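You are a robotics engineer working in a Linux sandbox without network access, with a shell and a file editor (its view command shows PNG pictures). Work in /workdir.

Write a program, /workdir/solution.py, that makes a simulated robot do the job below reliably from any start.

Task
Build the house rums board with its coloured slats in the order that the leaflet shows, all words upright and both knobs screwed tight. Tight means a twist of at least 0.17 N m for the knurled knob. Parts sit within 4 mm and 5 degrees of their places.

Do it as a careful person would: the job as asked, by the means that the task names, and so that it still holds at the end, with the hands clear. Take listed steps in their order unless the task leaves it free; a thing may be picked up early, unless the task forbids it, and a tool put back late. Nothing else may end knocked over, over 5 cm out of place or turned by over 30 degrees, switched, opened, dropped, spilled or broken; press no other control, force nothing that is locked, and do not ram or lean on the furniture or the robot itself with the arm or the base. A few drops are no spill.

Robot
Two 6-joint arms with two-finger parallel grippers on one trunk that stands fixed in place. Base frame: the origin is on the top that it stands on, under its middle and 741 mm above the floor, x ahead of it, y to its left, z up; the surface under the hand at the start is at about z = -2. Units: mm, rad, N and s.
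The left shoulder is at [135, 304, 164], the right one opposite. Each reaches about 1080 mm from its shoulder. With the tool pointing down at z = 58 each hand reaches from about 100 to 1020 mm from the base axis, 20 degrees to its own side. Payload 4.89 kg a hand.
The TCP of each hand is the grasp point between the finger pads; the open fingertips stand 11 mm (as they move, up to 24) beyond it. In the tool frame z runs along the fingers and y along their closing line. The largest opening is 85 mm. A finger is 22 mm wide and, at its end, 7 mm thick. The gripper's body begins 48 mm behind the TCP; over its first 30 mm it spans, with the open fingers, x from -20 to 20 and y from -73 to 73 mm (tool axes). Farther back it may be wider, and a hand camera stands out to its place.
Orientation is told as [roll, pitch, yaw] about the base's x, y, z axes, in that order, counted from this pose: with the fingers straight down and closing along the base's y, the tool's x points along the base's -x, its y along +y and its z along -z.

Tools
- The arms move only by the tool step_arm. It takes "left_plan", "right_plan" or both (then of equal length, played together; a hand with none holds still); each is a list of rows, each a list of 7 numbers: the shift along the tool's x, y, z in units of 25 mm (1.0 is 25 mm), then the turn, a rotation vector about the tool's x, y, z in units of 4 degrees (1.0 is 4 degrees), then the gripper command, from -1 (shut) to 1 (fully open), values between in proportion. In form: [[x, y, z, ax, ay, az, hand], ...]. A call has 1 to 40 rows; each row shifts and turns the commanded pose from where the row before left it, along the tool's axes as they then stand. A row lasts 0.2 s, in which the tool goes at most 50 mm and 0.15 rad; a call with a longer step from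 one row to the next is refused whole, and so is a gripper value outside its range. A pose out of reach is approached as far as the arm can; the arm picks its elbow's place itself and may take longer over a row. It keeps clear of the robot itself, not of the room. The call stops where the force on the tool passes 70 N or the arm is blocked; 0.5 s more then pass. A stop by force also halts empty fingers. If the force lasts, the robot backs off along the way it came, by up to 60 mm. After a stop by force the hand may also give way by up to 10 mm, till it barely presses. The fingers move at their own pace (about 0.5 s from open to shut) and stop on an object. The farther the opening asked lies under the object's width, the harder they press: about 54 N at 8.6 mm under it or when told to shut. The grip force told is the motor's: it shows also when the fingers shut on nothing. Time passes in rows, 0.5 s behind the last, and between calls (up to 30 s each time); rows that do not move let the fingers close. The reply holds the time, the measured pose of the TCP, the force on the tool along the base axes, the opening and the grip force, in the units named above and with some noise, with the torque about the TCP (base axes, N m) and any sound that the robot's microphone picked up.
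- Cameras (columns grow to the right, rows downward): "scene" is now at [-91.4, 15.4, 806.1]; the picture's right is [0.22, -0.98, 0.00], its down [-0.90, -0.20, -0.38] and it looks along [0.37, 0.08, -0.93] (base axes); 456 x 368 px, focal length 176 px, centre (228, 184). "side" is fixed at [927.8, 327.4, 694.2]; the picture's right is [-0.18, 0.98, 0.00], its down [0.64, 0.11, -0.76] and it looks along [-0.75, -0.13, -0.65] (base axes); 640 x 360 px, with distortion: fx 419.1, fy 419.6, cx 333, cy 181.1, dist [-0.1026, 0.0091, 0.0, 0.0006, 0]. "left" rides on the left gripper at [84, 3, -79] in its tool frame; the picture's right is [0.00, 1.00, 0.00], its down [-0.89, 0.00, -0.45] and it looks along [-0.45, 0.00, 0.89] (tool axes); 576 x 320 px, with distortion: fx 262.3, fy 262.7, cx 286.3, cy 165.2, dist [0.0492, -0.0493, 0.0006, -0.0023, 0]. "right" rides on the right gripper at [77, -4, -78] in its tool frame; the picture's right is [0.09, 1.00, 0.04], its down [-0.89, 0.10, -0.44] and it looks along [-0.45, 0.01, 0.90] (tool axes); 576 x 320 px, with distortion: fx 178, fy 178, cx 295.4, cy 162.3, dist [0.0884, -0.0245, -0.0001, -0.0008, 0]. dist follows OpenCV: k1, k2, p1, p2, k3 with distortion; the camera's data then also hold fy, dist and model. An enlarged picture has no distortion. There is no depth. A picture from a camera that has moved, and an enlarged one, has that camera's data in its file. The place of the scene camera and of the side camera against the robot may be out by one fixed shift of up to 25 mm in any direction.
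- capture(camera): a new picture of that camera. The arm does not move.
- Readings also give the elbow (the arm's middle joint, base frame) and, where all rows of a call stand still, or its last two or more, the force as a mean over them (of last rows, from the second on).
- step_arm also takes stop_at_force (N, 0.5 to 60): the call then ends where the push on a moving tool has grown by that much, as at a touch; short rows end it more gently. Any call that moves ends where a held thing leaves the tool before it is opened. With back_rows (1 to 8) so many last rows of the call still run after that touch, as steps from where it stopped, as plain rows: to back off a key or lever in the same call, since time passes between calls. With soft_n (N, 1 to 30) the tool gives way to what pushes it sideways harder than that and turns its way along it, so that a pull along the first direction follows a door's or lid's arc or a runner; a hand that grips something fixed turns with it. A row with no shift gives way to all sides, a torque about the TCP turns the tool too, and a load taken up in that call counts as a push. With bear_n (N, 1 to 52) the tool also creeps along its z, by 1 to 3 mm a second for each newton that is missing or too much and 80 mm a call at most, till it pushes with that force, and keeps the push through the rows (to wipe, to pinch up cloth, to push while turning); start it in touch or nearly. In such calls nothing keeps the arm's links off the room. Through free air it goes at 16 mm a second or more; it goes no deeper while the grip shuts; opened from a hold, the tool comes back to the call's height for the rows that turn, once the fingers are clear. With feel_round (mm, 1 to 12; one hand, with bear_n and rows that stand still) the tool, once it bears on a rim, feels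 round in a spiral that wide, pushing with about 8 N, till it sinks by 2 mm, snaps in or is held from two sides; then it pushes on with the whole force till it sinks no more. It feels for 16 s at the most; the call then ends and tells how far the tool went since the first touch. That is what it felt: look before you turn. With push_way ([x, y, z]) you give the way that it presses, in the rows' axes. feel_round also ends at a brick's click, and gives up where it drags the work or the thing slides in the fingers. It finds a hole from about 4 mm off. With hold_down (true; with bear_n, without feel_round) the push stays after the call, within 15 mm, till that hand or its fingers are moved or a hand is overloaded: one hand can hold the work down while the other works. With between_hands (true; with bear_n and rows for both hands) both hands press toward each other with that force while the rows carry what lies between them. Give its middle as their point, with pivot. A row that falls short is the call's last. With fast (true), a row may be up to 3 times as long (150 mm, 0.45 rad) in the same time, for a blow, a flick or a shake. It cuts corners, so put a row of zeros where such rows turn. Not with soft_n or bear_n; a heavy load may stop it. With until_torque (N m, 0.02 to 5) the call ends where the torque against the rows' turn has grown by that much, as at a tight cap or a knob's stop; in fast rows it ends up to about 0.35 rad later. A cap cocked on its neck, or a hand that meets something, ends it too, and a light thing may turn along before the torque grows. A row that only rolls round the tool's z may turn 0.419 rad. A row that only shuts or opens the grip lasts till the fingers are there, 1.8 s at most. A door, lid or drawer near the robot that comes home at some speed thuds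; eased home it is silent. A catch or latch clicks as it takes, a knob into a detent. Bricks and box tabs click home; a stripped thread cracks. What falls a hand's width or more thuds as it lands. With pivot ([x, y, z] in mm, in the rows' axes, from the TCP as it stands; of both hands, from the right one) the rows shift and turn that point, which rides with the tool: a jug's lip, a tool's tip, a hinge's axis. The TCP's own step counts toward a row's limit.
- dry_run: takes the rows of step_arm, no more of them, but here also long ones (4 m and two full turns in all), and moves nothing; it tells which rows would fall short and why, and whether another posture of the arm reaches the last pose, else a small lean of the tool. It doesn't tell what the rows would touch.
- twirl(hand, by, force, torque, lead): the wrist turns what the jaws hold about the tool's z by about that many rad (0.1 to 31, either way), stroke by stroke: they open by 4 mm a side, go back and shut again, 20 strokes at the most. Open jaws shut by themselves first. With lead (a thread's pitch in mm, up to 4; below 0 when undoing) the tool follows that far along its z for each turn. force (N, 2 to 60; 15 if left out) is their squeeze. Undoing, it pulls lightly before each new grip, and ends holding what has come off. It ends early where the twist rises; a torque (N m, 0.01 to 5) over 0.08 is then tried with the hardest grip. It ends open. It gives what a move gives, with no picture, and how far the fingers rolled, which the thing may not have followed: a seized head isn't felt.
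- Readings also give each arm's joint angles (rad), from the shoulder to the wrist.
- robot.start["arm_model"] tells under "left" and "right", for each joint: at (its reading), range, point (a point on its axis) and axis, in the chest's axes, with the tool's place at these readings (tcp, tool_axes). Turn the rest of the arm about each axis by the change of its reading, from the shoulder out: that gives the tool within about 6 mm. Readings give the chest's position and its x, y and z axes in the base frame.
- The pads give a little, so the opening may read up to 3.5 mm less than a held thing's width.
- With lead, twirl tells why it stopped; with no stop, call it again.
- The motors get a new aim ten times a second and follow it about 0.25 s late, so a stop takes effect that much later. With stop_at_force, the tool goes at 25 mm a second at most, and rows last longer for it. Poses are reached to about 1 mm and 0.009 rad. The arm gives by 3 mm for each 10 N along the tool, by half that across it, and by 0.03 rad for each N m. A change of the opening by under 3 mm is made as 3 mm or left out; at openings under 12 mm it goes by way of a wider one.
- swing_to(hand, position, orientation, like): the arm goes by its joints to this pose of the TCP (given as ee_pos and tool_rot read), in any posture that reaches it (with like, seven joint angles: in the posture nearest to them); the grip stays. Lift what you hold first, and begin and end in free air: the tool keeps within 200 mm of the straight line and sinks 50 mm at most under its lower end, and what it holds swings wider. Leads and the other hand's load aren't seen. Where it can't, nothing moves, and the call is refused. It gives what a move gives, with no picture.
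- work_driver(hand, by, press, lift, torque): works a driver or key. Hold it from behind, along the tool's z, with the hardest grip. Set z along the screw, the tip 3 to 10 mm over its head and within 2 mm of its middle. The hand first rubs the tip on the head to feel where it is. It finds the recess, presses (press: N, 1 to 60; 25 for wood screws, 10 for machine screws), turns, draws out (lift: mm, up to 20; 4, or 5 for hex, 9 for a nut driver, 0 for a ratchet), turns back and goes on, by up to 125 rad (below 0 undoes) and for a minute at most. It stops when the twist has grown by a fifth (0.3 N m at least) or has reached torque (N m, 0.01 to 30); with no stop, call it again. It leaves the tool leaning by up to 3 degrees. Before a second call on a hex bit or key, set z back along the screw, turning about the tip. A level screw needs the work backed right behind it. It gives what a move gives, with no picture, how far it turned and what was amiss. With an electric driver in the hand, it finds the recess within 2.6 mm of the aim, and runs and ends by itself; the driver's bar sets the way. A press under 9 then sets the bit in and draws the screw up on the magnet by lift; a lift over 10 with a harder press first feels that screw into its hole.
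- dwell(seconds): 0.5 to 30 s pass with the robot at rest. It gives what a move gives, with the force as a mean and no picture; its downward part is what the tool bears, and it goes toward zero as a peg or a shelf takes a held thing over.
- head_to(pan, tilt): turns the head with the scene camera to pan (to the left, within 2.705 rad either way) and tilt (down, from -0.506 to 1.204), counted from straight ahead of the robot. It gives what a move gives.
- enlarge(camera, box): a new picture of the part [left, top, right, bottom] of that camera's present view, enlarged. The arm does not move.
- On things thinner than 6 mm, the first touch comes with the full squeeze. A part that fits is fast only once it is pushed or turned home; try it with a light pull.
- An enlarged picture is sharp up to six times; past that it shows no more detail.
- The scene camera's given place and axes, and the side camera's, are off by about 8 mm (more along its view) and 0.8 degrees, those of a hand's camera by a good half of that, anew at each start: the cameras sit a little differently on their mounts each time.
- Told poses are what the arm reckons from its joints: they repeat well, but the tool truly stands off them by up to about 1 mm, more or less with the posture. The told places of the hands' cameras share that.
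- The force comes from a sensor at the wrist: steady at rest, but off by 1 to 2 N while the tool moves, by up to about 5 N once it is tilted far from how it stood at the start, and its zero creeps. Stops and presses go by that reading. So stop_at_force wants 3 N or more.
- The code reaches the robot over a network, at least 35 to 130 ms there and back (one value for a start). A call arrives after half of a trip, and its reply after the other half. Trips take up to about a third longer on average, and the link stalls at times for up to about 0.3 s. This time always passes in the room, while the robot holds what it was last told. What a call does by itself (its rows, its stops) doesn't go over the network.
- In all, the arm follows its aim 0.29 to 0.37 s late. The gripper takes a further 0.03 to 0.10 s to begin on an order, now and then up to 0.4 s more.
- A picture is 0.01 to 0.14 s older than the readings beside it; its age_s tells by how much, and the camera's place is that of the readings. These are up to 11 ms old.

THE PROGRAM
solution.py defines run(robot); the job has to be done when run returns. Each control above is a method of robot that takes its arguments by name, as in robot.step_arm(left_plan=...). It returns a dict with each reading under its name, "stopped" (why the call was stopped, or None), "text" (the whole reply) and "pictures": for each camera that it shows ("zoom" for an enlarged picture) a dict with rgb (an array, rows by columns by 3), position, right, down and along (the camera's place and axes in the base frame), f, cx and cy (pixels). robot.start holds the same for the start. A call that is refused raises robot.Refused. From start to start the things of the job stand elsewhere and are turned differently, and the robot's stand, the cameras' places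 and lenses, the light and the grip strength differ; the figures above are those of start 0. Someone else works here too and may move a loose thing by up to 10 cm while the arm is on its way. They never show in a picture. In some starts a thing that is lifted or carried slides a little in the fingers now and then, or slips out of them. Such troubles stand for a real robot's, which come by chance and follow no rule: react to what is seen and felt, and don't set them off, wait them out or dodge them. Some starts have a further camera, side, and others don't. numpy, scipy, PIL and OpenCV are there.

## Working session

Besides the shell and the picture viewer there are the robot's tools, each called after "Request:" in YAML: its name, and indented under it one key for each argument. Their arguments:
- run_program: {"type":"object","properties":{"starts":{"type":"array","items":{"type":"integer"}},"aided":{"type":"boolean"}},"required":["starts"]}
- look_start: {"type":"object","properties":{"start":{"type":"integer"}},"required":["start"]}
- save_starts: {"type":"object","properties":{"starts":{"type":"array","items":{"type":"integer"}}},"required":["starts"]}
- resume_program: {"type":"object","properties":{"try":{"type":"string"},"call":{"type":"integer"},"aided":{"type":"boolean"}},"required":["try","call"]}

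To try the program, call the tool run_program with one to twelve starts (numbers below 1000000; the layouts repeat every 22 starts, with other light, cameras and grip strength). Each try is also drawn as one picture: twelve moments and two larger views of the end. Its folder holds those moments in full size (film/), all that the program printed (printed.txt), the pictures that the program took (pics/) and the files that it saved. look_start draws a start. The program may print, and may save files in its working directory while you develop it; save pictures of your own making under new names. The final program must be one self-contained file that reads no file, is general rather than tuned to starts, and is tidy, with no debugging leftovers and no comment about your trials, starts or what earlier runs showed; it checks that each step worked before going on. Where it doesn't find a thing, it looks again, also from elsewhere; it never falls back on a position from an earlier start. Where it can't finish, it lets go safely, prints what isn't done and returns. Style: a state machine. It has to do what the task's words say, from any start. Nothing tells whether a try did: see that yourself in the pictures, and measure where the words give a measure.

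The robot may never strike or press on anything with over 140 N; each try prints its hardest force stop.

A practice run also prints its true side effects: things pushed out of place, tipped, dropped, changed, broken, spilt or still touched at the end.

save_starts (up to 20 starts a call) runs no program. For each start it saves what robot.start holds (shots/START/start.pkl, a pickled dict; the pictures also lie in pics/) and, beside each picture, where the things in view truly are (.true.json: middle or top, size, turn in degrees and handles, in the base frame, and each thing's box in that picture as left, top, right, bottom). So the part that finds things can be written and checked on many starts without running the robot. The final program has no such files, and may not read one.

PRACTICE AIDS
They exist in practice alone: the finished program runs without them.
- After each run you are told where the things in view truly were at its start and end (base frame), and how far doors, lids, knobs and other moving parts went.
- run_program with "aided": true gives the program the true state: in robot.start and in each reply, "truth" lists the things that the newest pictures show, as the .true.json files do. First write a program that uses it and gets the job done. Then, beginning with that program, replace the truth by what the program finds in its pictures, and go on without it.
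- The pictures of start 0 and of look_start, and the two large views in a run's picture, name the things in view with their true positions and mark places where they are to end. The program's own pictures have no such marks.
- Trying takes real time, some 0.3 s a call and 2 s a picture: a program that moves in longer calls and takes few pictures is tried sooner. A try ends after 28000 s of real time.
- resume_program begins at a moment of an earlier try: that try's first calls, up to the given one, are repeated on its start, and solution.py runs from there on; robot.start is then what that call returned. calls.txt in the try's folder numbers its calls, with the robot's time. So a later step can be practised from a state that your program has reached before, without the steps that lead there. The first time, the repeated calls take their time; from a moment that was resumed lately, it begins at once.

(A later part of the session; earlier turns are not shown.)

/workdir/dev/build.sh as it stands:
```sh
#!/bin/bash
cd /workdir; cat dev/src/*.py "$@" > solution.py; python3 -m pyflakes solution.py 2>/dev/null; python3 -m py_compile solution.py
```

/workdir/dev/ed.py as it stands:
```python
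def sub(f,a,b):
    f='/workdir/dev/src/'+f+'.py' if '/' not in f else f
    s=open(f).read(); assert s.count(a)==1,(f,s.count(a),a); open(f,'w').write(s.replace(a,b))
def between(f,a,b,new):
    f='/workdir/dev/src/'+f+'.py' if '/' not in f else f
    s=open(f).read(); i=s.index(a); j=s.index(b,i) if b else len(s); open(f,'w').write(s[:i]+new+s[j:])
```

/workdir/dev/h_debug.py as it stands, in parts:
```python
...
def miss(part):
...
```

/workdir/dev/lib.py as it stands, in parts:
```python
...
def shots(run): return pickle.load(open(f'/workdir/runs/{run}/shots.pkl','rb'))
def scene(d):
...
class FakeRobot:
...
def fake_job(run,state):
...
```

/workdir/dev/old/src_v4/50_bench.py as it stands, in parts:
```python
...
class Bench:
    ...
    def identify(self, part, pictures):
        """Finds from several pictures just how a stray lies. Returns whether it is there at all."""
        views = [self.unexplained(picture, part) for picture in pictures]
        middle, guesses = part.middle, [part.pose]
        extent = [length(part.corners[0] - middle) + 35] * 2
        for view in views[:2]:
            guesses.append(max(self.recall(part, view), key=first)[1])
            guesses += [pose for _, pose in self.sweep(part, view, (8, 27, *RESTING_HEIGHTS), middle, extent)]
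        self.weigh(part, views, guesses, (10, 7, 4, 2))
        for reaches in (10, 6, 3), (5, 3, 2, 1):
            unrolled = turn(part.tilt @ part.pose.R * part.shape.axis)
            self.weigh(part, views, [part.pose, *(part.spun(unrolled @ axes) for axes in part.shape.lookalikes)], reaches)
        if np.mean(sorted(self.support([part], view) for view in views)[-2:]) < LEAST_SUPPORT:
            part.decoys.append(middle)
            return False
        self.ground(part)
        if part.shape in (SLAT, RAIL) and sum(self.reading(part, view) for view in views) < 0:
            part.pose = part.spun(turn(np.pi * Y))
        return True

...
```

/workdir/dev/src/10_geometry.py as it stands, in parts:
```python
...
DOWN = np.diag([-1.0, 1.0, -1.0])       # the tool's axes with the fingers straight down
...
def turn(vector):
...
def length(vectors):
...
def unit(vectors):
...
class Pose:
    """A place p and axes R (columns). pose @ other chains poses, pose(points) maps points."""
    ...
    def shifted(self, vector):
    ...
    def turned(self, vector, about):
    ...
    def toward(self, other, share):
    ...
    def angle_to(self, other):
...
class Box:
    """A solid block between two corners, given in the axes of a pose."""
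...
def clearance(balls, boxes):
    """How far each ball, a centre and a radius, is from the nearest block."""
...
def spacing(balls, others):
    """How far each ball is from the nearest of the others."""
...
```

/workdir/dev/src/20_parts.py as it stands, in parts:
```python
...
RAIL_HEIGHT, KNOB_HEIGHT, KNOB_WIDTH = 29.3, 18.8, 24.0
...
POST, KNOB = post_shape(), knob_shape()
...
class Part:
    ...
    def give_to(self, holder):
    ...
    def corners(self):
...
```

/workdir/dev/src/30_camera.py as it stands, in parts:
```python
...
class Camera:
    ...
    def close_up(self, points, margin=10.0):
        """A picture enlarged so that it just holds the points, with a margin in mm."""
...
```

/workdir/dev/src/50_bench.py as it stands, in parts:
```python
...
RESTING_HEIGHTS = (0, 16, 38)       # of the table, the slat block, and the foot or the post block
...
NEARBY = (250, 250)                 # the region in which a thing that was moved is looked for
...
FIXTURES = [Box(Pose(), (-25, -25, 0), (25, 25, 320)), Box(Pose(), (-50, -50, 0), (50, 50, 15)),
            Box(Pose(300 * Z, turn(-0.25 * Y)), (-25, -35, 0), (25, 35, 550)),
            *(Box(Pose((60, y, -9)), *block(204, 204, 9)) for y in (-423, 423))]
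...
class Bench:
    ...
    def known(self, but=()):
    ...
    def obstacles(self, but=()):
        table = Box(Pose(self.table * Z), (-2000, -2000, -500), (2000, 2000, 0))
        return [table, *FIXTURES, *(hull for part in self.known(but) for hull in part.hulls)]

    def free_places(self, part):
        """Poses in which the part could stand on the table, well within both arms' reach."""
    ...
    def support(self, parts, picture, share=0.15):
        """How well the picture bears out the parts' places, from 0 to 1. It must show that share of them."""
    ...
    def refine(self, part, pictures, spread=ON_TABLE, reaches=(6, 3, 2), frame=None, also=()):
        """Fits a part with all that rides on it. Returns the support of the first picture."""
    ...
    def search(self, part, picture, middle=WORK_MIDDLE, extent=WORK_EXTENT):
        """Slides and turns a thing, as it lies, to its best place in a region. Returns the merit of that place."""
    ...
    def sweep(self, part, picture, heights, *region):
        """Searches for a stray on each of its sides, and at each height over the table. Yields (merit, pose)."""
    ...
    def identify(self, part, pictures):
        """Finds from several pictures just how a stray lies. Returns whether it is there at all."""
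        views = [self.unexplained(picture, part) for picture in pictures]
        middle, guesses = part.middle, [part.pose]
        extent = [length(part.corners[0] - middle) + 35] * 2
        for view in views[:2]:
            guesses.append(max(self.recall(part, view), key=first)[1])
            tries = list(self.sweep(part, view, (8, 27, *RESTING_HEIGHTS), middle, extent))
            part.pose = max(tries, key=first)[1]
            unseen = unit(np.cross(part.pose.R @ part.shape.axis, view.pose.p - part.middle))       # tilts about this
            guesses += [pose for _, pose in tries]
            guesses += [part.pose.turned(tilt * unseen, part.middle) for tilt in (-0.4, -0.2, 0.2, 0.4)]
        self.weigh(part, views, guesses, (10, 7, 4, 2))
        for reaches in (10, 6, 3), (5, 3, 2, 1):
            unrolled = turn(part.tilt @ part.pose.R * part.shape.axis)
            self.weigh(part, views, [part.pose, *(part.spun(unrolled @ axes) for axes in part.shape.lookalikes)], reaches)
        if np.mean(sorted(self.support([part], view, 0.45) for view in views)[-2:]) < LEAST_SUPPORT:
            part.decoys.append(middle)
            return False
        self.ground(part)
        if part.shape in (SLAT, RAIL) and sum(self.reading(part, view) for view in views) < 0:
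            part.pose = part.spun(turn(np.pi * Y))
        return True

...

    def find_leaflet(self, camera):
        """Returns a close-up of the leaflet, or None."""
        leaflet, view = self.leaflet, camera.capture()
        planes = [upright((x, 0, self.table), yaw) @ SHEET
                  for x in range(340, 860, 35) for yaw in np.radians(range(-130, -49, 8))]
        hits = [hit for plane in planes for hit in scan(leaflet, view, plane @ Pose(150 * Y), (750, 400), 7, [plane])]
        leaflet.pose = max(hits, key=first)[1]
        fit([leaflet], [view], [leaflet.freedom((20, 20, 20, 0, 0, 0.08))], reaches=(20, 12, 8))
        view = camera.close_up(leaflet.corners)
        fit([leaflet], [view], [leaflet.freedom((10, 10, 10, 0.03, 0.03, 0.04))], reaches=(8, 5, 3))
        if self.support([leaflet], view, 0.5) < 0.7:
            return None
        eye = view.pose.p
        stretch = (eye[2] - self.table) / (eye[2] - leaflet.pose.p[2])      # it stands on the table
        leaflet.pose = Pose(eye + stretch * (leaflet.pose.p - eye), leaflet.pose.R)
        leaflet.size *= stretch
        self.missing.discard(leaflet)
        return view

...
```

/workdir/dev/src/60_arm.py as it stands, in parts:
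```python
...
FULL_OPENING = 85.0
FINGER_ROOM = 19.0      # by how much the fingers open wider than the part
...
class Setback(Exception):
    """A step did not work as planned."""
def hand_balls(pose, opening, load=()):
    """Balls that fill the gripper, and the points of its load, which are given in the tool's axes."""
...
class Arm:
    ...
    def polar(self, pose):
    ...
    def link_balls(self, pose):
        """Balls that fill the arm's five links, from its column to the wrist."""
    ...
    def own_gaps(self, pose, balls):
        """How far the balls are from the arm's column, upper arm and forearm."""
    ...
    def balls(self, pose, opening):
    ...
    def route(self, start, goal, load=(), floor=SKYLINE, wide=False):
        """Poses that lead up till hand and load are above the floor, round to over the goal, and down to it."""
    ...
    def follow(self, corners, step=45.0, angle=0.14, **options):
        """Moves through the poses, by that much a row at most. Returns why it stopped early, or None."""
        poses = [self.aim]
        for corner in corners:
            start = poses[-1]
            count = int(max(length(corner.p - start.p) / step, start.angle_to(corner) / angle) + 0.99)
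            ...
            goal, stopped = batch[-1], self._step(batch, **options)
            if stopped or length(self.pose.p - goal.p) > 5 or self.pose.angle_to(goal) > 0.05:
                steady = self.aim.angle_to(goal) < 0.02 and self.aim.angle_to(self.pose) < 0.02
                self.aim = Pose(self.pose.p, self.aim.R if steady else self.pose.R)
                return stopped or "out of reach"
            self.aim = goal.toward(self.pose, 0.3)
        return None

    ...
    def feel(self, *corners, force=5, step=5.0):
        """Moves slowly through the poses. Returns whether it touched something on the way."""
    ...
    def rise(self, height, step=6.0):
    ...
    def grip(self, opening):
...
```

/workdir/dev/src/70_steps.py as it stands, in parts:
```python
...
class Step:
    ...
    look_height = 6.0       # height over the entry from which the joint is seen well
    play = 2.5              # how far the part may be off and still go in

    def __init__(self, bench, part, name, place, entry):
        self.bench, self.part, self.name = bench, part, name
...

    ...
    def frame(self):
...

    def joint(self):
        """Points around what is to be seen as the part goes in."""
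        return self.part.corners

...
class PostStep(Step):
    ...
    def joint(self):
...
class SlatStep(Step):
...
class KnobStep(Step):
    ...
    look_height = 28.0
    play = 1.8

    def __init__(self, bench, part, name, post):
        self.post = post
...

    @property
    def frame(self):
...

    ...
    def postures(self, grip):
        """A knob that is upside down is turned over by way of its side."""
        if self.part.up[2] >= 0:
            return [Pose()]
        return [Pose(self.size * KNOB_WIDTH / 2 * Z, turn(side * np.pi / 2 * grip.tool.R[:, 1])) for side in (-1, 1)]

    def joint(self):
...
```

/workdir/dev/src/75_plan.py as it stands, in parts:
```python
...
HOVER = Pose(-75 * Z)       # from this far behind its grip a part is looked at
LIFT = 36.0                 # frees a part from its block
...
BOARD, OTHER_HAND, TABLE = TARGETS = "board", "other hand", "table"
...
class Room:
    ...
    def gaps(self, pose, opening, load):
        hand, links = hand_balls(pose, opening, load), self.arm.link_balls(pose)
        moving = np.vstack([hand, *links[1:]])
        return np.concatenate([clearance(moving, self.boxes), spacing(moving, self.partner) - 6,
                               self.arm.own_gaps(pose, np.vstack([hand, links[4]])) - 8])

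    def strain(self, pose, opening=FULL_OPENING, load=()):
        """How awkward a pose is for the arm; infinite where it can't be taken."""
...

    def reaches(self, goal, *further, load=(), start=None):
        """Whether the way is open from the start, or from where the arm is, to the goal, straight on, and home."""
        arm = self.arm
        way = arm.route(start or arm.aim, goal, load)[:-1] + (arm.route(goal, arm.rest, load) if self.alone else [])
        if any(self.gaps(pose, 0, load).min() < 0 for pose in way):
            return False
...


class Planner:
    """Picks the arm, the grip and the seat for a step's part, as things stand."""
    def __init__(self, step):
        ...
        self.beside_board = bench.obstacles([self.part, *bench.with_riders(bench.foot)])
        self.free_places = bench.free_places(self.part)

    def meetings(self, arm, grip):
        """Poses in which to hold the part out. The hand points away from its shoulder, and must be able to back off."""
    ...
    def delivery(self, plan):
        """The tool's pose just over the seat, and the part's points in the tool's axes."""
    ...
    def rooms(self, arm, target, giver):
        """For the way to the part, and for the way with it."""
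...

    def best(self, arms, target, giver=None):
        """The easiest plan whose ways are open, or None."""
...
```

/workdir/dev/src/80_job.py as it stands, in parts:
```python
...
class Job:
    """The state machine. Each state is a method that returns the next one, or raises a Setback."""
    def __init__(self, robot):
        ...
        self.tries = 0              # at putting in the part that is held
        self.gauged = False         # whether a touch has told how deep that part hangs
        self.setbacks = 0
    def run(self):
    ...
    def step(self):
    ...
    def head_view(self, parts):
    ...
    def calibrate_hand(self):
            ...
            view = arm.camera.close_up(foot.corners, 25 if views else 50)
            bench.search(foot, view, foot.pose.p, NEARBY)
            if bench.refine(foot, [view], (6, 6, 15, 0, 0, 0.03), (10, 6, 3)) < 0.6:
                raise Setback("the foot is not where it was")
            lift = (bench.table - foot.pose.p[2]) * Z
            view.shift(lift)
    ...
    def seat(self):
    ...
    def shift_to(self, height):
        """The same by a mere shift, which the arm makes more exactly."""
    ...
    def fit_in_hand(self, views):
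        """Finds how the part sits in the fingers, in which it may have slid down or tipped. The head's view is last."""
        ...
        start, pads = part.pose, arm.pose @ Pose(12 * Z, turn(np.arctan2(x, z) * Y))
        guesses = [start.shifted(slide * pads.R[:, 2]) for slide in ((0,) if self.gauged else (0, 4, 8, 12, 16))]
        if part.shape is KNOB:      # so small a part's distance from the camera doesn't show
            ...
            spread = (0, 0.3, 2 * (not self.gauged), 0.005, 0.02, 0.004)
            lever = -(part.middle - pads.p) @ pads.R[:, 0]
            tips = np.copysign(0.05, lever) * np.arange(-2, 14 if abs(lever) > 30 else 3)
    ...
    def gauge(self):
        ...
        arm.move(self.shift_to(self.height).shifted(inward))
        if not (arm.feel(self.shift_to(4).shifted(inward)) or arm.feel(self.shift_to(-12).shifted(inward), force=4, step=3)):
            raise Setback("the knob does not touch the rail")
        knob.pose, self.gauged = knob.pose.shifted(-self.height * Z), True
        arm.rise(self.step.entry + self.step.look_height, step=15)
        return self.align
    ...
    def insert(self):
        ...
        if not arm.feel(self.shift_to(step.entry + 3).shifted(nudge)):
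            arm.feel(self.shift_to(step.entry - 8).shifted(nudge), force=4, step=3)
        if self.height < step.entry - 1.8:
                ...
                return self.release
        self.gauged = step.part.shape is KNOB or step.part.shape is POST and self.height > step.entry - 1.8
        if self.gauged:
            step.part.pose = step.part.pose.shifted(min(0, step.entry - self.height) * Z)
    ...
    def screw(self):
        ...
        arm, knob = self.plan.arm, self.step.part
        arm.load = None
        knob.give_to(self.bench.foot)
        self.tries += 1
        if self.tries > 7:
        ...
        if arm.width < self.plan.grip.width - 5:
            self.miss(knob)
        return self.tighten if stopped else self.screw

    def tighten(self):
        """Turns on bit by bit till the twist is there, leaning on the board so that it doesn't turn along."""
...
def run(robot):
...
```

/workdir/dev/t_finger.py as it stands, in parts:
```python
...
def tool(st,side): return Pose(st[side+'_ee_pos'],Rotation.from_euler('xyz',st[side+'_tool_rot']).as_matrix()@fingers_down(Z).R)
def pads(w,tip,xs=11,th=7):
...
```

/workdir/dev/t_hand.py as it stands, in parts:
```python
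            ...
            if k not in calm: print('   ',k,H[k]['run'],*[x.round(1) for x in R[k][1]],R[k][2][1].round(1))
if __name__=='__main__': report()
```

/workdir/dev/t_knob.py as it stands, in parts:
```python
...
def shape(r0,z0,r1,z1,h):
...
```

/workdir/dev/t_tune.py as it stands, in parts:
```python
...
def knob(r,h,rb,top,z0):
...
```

```bash
cd /workdir/dev && cat > t_gap.py <<'E'
from lib import *
def tp(p,r): return Pose(p,Rotation.from_euler('xyz',r).as_matrix()@DOWN)
J,B,P=fake_job('031_start49','survey knob 1')
print('leaflet',B.leaflet.pose.p,B.leaflet.size,B.leaflet.corners.round()[::2].tolist(),'foot',B.foot.pose.p,np.degrees(B.foot.pose.yaw))
d=[d for d in shots('031_start49') if d['state']=='survey knob 1'][0]
for t in d['truth']:
    if 'slat' not in t['name'] and 'knob' not in t['name']: print(t['name'],t['centre'],t['size'],t['yaw'],t['tilt'])
for arm,pose in ((J.arms[1],tp([211.0,-323.2,118.4],[0.0,-0.517,-1.573])),(J.arms[0],tp([395.0,19.3,58.4],[0.0,1.049,0.003]))):
    L=arm.link_balls(pose); print(arm.side,arm.polar(pose))
    for i,l in enumerate([*L,hand_balls(pose,44)]):
        g=sorted((clearance(l,q.hulls).min(),q.name) for q in B.known())[:2]
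        print(i,l[0].round(),l[-1].round(),[(round(a),b) for a,b in g],round(spacing(l,arm.partner.balls(arm.partner.rest,85)).min()),round(clearance(l,FIXTURES).min()))
E
python3 t_gap.py; ls /workdir/runs/031_start49 /workdir/runs/031_start49/film; grep -n "314\b" /workdir/runs/031_start49/calls.txt | head -3 | cut -c1-200
```

```text
leaflet [561.02 -51.04  -3.45] [0.96] [[582.0, 149.0, -6.0], [723.0, 137.0, 248.0], [546.0, -252.0, -5.0], [687.0, -264.0, 249.0]] foot [171.18  25.62  -3.45] 86.55185159819915
board foot [170.0, 25.0, 17.0] [252.0, 97.0, 42.0] -93.0 0
grooved post [175.0, 111.0, 118.0] [24.0, 22.0, 228.0] -93.0 0
grooved post [165.0, -61.0, 118.0] [24.0, 22.0, 228.0] 87.0 0
title rail [170.0, 26.0, 206.0] [214.0, 26.0, 30.0] -93.0 0
left [ -1.12 627.52 164.77  -0.47  -0.22  -0.4 ]
0 [ 60. 420.  14.  62.] [ 60. 420. 164.  62.] [(58, 'slat block'), (213, 'foot')] 716 -48
1 [-61. 362. 164.  62.] [ 38. 156. 523.  62.] [(187, 'rail'), (196, 'post')] 385 77
2 [159. 214. 523.  45.] [293. -65. 283.  45.] [(85, 'rail'), (90, 'post')] 334 178
3 [306. -59. 283.  43.] [ 173. -123.  283.   43.] [(29, 'rail'), (30, 'post')] 234 131
4 [ 167. -111.  276.   43.] [ 211. -204.  329.   43.] [(19, 'post'), (20, 'rail')] 206 122
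5 [ 185. -336.  107.    5.] [ 211. -220.  195.   12.] [(106, 'rail'), (112, 'post')] 77 99
right [  0.49 687.3   15.02   0.99   0.42  -0.26]
0 [  60. -420.   14.   62.] [  60. -420.  164.   62.] [(232, 'knob'), (265, 'foot')] 716 -48
1 [  -3. -302.  164.   62.] [ 261. -162.  467.   62.] [(119, 'rail'), (125, 'post')] 504 103
2 [ 323. -281.  467.   45.] [ 619. -124.  263.   45.] [(28, 'leaflet'), (243, 'post block')] 645 366
3 [ 626. -136.  263.   43.] [557.  -6. 263.  43.] [(23, 'leaflet'), (241, 'post block')] 556 489
4 [549.  -9. 275.  43.] [605.  20. 179.  43.] [(13, 'leaflet'), (237, 'post block')] 556 481
5 [384.  -7.  45.   5.] [471.  20. 162.  12.] [(15, 'leaflet'), (66, 'knob')] 425 326
/workdir/runs/031_start49:
calls.txt
film
film.png
log.txt
pics
printed.txt
shots.pkl
solution.py

/workdir/runs/031_start49/film:
00_0s.png
01_29s.png
02_71s.png
03_101s.png
04_155s.png
05_217s.png
06_308s.png
07_427s.png
08_579s.png
09_679s.png
10_713s.png
11_812s.png
314:314 461.0 s step_arm
```

```bash
cd /workdir/dev && grep -B4 -A8 "^   #380 " ../runs/031_start58/log.txt | sed 's/hardest.*//; s/  */ /g' | cut -c1-220; grep -l "out of reach" ../runs/0[23]*/log.txt | wc -l;  grep -h -B1 "Setback.*out of reach" ../runs/02[5-9]*/log.txt ../runs/03*/log.txt | grep "#" | sed 's/hardest.*//; s/  */ /g' | cut -c1-250 | head
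```

```text
== choose knob 2 call 376 t 723
 #377 step_arm r [-128.9, -283.4, 659.9] [-0.005, -0.002, 1.895] [-0.1, 0.5, -0.2] [-0.08, -0.02, -0.01] 85.2
 plan board cpu 0.4 left at [ 0. 0. 26.5] x [-1. 0. 0.] z [ 0. 0. -1.] seat [429.9 209.5 208.2] polar [ -0.2 404. 315.6 0. 0. 0.2]
== approach knob 2 call 379 t 730
 #380 step_arm l [506.5, -84.5, 93.8] [0.003, 0.0, 0.001] [-0.7, 0.8, 0.7] [-0.1, -0.11, 0.0] 43.1
!! Setback('the left arm: out of reach')
== recover knob 2 call 380 t 738
 #381 step_arm l [506.1, -84.7, 170.1] [0.003, -0.002, 0.001] [-0.8, 0.7, -0.2] [-0.11, -0.11, 0.0] 43.1
== survey knob 2 call 381 t 741
 #382 step_arm l [-128.6, 283.3, 660.7] [0.0, 0.002, -1.904] [-0.1, -0.4, 0.6] [0.04, -0.04, 0.01] 43.1
== locate knob 2 call 387 t 748
== choose knob 2 call 387 t 748
 plan board cpu 0.3 left at [ 0. 0. 26.5] x [0. 1. 0.] z [ 0. 0. -1.] seat [429.9 209.5 208.2] polar [ -0.2 404. 315.6 0. 0. 0.2]
6
 #373 step_arm r [-87.5, 69.8, 428.7] [0.111, -0.239, -2.66] [-1.0, 0.5, -1.1] [-0.1, -0.12, 0.02] 85.2 right hand out of reach, approached as far as the arm can: row 9 (row 9: the arm would meet the robot's body; short by 13.0 mm and 0.035 rad)
 #375 step_arm r [-73.4, 26.5, 530.1] [0.126, -0.168, -2.852] [-0.7, 0.5, -1.1] [-0.09, -0.08, 0.03] 85.2 right hand out of reach, approached as far as the arm can: row 3 (row 3: the arm would meet the robot's body; short by 34.0 mm and 0.105 rad)
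 #377 step_arm r [-66.9, 35.4, 582.9] [0.126, -0.168, -2.85] [-0.8, 0.2, -1.4] [-0.06, -0.1, 0.01] 85.2 right hand out of reach, approached as far as the arm can: row 1 (row 1: the arm would meet the robot's body; short by 33.0 mm and 0.122 rad)
 #379 step_arm r [-66.9, 35.4, 582.9] [0.126, -0.168, -2.85] [-1.0, 0.5, -1.1] [-0.1, -0.13, 0.01] 85.2 right hand out of reach, approached as far as the arm can: row 1 (row 1: the arm would meet the robot's body; short by 33.0 mm and 0.122 rad)
 #177 step_arm r [291.3, -46.4, 110.5] [-0.012, 0.042, 2.338] [-0.4, 1.5, 31.7] [-1.32, -1.03, -0.03] 43.3
 #247 step_arm r [-33.6, 70.6, 440.0] [0.06, -0.239, 2.428] [0.7, 1.2, -0.6] [-0.18, 0.13, 0.05] 84.7 right hand out of reach, approached as far as the arm can: row 9 (row 9: the arm would meet the robot's body; short by 25.0 mm and 0.035 rad)
 #264 step_arm r [-33.4, 69.4, 440.9] [0.061, -0.236, 2.422] [-0.1, 1.6, -1.1] [-0.23, 0.02, 0.04] 84.7 right hand out of reach, approached as far as the arm can: row 9 (row 9: the arm would meet the robot's body; short by 24.0 mm and 0.035 rad)
 #281 step_arm r [-32.5, 69.7, 440.5] [0.06, -0.241, 2.421] [0.6, 1.7, -0.3] [-0.25, 0.1, 0.06] 84.7 right hand out of reach, approached as far as the arm can: row 9 (row 9: the arm would meet the robot's body; short by 24.0 mm and 0.035 rad)
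 #298 step_arm r [-33.2, 70.5, 439.9] [0.061, -0.243, 2.417] [1.0, 1.2, -0.3] [-0.17, 0.15, 0.06] 84.7 right hand out of reach, approached as far as the arm can: row 9 (row 9: the arm would meet the robot's body; short by 25.0 mm and 0.035 rad)
 #315 step_arm r [-33.3, 70.3, 440.1] [0.063, -0.241, 2.423] [1.2, 0.5, -0.8] [-0.07, 0.19, 0.05] 84.7 right hand out of reach, approached as far as the arm can: row 9 (row 9: the arm would meet the robot's body; short by 25.0 mm and 0.035 rad)
```

```bash
cd /workdir && cp -r dev/src dev/old/src_v5
cd dev && cat > e1.py <<'E'
from ed import *
# calibration at several heights
sub('80_job','''            bench.search(foot, view, foot.pose.p, NEARBY)
            if bench.refine(foot, [view], (6, 6, 15, 0, 0, 0.03), (10, 6, 3)) < 0.6:
                raise Setback("the foot is not where it was")
''','''            if bench.find_depth(view, (0,) if len(views) > 1 else range(-36, 37, 12)) < 0.6:
                raise Setback("the foot is not where it was")
''')
sub('50_bench','''    def find_leaflet(self, camera):''','''    def find_depth(self, picture, lifts):
        """Finds the foot near where it was, at the height that it seems to have in the picture. Returns its support."""
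        foot, start, tries = self.foot, self.foot.pose, []
        for lift in lifts:
            foot.pose = start.shifted(lift * Z)
            self.search(foot, picture, start.p, NEARBY)
            tries.append((self.refine(foot, [picture], (6, 6, 15, 0, 0, 0.03), (10, 6, 3)), foot.pose))
        support, foot.pose = max(tries, key=first)
        return support

    def find_leaflet(self, camera):''')
# drift of long moves
sub('60_arm','''            if stopped or length(self.pose.p - goal.p) > 5 or self.pose.angle_to(goal) > 0.05:
''','''            drift = length(goal.p - self.aim.p) / 150       # rows are relative, so their errors add up
            if stopped or length(self.pose.p - goal.p) > 5 + drift or self.pose.angle_to(goal) > 0.05:
''')
sub('60_arm','''            self.aim = goal.toward(self.pose, 0.3)
''','''            self.aim = goal.toward(self.pose, 0.3).shifted(min(drift / 5, 0.6) * (self.pose.p - goal.p))
''')
# identify without tilt guesses
sub('50_bench','''            tries = list(self.sweep(part, view, (8, 27, *RESTING_HEIGHTS), middle, extent))
            part.pose = max(tries, key=first)[1]
            unseen = unit(np.cross(part.pose.R @ part.shape.axis, view.pose.p - part.middle))       # tilts about this
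            guesses += [pose for _, pose in tries]
            guesses += [part.pose.turned(tilt * unseen, part.middle) for tilt in (-0.4, -0.2, 0.2, 0.4)]
''','''            guesses += [pose for _, pose in self.sweep(part, view, (8, 27, *RESTING_HEIGHTS), middle, extent)]
''')
# leaflet margin
sub('50_bench','''        return [table, *FIXTURES, *(hull for part in self.known(but) for hull in part.hulls)]
''','''        berth = [Box(self.leaflet.pose, (-225, 100, -60), (225, 318, 15))] * (self.leaflet not in self.missing)
        return [table, *FIXTURES, *berth, *(hull for part in self.known(but) for hull in part.hulls)]
''')
# ways
sub('75_plan','''        way = arm.route(start or arm.aim, goal, load)[:-1] + (arm.route(goal, arm.rest, load) if self.alone else [])
''','''        way = arm.route(start or arm.aim, goal, load) + (arm.route(goal, arm.rest, load) if self.alone else [])
        way += [goal.toward(end, share) for end in further for share in (0.3, 0.6, 0.9)]
''')
E
python3 e1.py; cat > t_c55.py <<'E'
from lib import *
d=[d for d in shots('031_start55') if d['n']==15][0]; P,B=scene(d); t=time.time()
print(B.size,[t['size'] for t in d['truth'] if 'foot' in t['name']]); print(B.find_depth(P,range(-36,37,12)),B.foot.pose.p,time.time()-t)
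E
python3 t_c55.py
```

```text
[1.04] [[249.0, 96.0, 42.0]]
0.8530131550899557 [287.11  72.12 -27.35] 3.1543188095092773
```

```bash
cd /workdir/dev && cat > e1.py <<'E'
from ed import *
sub('75_plan','''        moving = np.vstack([hand, *links[1:]])
        return np.concatenate([clearance(moving, self.boxes), spacing(moving, self.partner) - 6,
                               self.arm.own_gaps(pose, np.vstack([hand, links[4]])) - 8])
''','''        moving = np.vstack([hand, *links[1:]])
        margins = 5 * (np.arange(len(moving)) >= len(hand))
        return np.concatenate([clearance(moving, self.boxes) - margins, spacing(moving, self.partner) - 6,
                               self.arm.own_gaps(pose, np.vstack([hand, links[4]])) - 8])
''')
sub('75_plan','def reaches(self, goal, *further, load=(), start=None):','def reaches(self, goal, *further, opening=FULL_OPENING, load=(), start=None):')
sub('75_plan','if any(self.gaps(pose, 0, load).min() < 0 for pose in way):','if any(self.gaps(pose, opening, load).min() < 0 for pose in way):')
between('75_plan','    def best(self, arms, target, giver=None):',None,'''    def leads_on(self, plan):
        """Whether an arm could take the part further from the plan's place on the table."""
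        pose = self.step.frame @ plan.seat
        key = tuple(np.round([*pose.p / 10, *pose.R[:, 2], *pose.R @ self.part.shape.axis], 1))
        if key not in self.outlooks:
            ways = itertools.product((plan.arm, plan.arm.partner), TARGETS if plan.seat.R[2, 2] < 0.9 else TARGETS[:2])
            self.outlooks[key] = any(sequel.seat.R[2, 2] > 0.9 for way in ways for _, sequel in self.options(*way, pose))
        return self.outlooks[key]

    def best(self, arms, target, giver=None):
        """The easiest plan whose ways are open, or None."""
        blocked = set()
        options = [option for arm in arms for option in self.options(arm, target, self.part.pose, giver)]
        for _, plan in sorted(options, key=first):
            if plan[:2] in blocked or target == TABLE and not self.leads_on(plan):
                continue
            before, after = self.rooms(plan.arm, target, giver)
            pick = None if self.part.holder is plan.arm else self.part.pose @ plan.grip.tool
            (place, load), opening = self.delivery(plan), plan.grip.width + FINGER_ROOM
            start = pick and pick.shifted(LIFT * Z)
            if pick and not before.reaches(pick @ HOVER, pick, opening=opening):
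                blocked.add(plan[:2])
            elif giver is not None or after.reaches(place, place @ HOVER, opening=opening, load=load, start=start):
                return plan
        return None

''')
sub('75_plan','''        self.free_places = bench.free_places(self.part)
''','''        self.free_places = bench.free_places(self.part)
        self.outlooks = {}
''')
between('70_steps','''        """A knob that is upside down is turned over by way of its side."""''','''    def joint(self):
        return np.vstack([self.part.corners, self.frame''','''        """A knob that is upside down is turned over by way of its side."""
        sides = (turn(angle * grip.tool.R[:, 1]) for angle in (-np.pi / 2, np.pi / 2))
        return [Pose(), *(Pose(self.size * KNOB_WIDTH / 2 * Z, axes) for axes in sides)]

''')
# knob in hand
between('80_job','''        guesses = [start.shifted(slide * pads.R[:, 2])''','''            lever = -(part.middle''','''        guesses = [start.shifted(slide * pads.R[:, 2]) for slide in ((0,) if self.gauged else range(-4, 17, 4))]
        spread = np.array([0, 0.3, 2 * (not self.gauged), 0, 0, 0])
        if part.shape is not KNOB:
            spread[3:] = 0.005, 0.02, 0.004
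''')
between('80_job','''        if not (arm.feel(self.shift_to(4).shifted(inward))''','''        arm.rise(self.step.entry + self.step.look_height, step=15)''','''        if arm.feel(self.shift_to(6).shifted(inward)):
            arm.rise(6)
        self.fit_in_hand([arm.camera.close_up(knob.corners, 15), self.head_view([knob])])
        if not arm.feel(self.shift_to(-8).shifted(inward), force=4, step=self.step.pace):
            raise Setback("the knob does not touch the rail")
        ray = knob.middle - arm.pose(arm.camera.mount.p)        # along this, the camera can't tell the knob's place
        knob.pose = knob.pose.shifted(-np.clip(self.height, -3, 3) * ray / ray[2])
''')
sub('80_job','''            arm.feel(self.shift_to(step.entry - 8).shifted(nudge), force=4, step=3)''','''            arm.feel(self.shift_to(step.entry - 8).shifted(nudge), force=4, step=step.pace)''')
sub('80_job','''        self.gauged = step.part.shape is KNOB or step.part.shape is POST and self.height > step.entry - 1.8
''','''        self.gauged = step.part.shape is POST and self.height > step.entry - 1.8
''')
sub('70_steps','''    play = 2.5              # how far the part may be off and still go in
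''','''    play = 2.5              # how far the part may be off and still go in
    pace = 3.0              # mm a row, with which it is brought to the board
''')
sub('70_steps','''    play = 1.8
''','''    play = 1.8
    pace = 1.2
''')
sub('80_job','''        arm.load = None
        knob.give_to(self.bench.foot)
''','''        slide = knob.pose(self.plan.grip.tool.p)[2] - arm.pose.p[2] if arm.load else 0
        arm.load = None
        knob.give_to(self.bench.foot)
''')
sub('80_job','''            self.miss(knob)
        return self.tighten''','''            self.miss(knob)
        if abs(slide) > 2:
            arm.rise(slide)
        return self.tighten''')
sub('80_job','''        self.gauged = False         # whether a touch has told how deep that part hangs''','''        self.gauged = False         # whether a touch has told how deep a post hangs''')
E
python3 e1.py && bash build.sh dev/h_debug.py; cat t_plan.py | head -30
```

```text
from lib import *
for run,state,tgt in(('022_start13','check post 2',(224,416)),('022_start13','check post 2',(182,430)),('022_start1','check slat 3',(179,406)),('022_start8','check slat 2',(272,454))):
    J,B,P=fake_job(run,state); part=min(B.slats,key=lambda s:length(s.pose.p[:2]-tgt)); st=SlatStep(B,part,'s',0); J.steps=[st]; print(run,tgt,len(st.grips))
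    Q=Planner(st)
    for target in TARGETS:
        t0=time.time(); O=sorted([o for a in J.arms for o in Q.options(a,target,part.pose)],key=first); t1=time.time(); print(' ',target,len(O),'%.1fs'%(t1-t0)); seen=set()
        for c,p in O:
            if p[:2] in seen or len(seen)>3: continue
            seen.add(p[:2]); b,a=Q.rooms(p.arm,target,None); pick=part.pose@p.grip.tool; place,load=Q.delivery(p)
            print('    %.1f'%c,p.arm.side,p.grip.tool.p.round(),p.grip.tool.R[:,0].round(1),p.arm.polar(pick).round(1),p.arm.polar(place).round(1),'gap %.0f'%b.gaps(pick,26,()).min(),b.reaches(pick@HOVER),a.reaches(place,load=load,start=pick),a.reaches(p.arm.rest,load=load,start=pick))
```

```bash
cd /workdir/dev && cat > t_plan2.py <<'E'
from lib import *
def job(run,n):
    d=[d for d in shots(run) if d['n']<=n][-1]; P,B=scene(d); J=Job(FakeRobot(int(run.split('start')[1]))); J.bench=B
    for a in J.arms: a.aim=a.rest; a.parked=True
    return J,B,d
def show(J,st):
    Q=Planner(st)
    for target in TARGETS:
        t0=time.time(); p=Q.best(J.arms,target)
        print('  ',target,'%.1fs'%(time.time()-t0),*([p.arm.side,p.grip.tool.p,'z',p.grip.tool.R[:,2],'seat',(st.frame@p.seat).p,(st.frame@p.seat).R[:,2]] if p else [None]),list(Q.outlooks.values()))
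        if p: break
if __name__=='__main__':
  for n,tgt in ((309,(213,-367)),(391,(-20,-136)),(410,(310,19))):
    J,B,d=job('031_start49',n); k=min(B.knobs,key=lambda s:length(s.pose.p[:2]-tgt)); print(d['state'],k.pose.p,k.pose.R[:,2])
    show(J,KnobStep(B,k,'k',B.posts[B.knobs.index(k)]))
  for run,state,tgt in(('022_start13','check post 2',(224,416)),('022_start13','check post 2',(182,430)),('022_start1','check slat 3',(179,406)),('022_start8','check slat 2',(272,454))):
    J,B,P=fake_job(run,state); part=min(B.slats,key=lambda s:length(s.pose.p[:2]-tgt)); print(run); show(J,SlatStep(B,part,'s',0))
E
python3 t_plan2.py
```

```text
check rail [ 210.92 -365.86   -3.45] [0. 0. 1.]
   board 0.0s None []
   other hand 0.1s None []
   table 2.6s left [ 0.    6.73 28.53] z [ 0.   -0.26 -0.97] seat [440.   -20.    -3.45] [0. 0. 1.] [True]
approach knob 1 [ -18.78 -135.24   15.63] [-0. -0. -1.]
   board 0.0s None []
   other hand 0.2s None []
   table 10.7s right [14.64  0.   -8.17] z [-0.71  0.    0.71] seat [400.    80.     8.91] [0. 1. 0.] [False, True, False, True, True, True]
examine knob 1 [320.    20.     8.91] [-1.  0.  0.]
   board 0.0s None []
   other hand 0.2s None []
   table 12.6s left [15.92  0.   -0.26] z [-0.97  0.    0.26] seat [320.    20.     8.91] [0. 1. 0.] [False, False, True]
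022_start13
   board 0.0s None []
   other hand 1.0s left [-75.71   0.    36.25] z [ 0.71  0.   -0.71] seat [450.   -80.   414.85] [0. 0. 1.] []
022_start13
   board 0.0s None []
   other hand 1.1s left [77.62  0.   33.03] z [-0.87  0.   -0.5 ] seat [450.   -80.   414.85] [0. 0. 1.] []
022_start1
   board 0.0s None []
   other hand 1.2s left [-72.32   0.    36.25] z [ 0.71  0.   -0.71] seat [450.   -80.   415.61] [0. 0. 1.] []
022_start8
   board 0.0s None []
   other hand 0.7s left [75.32  0.   33.03] z [-0.87  0.   -0.5 ] seat [450.   -80.   415.37] [0. 0. 1.] []
```

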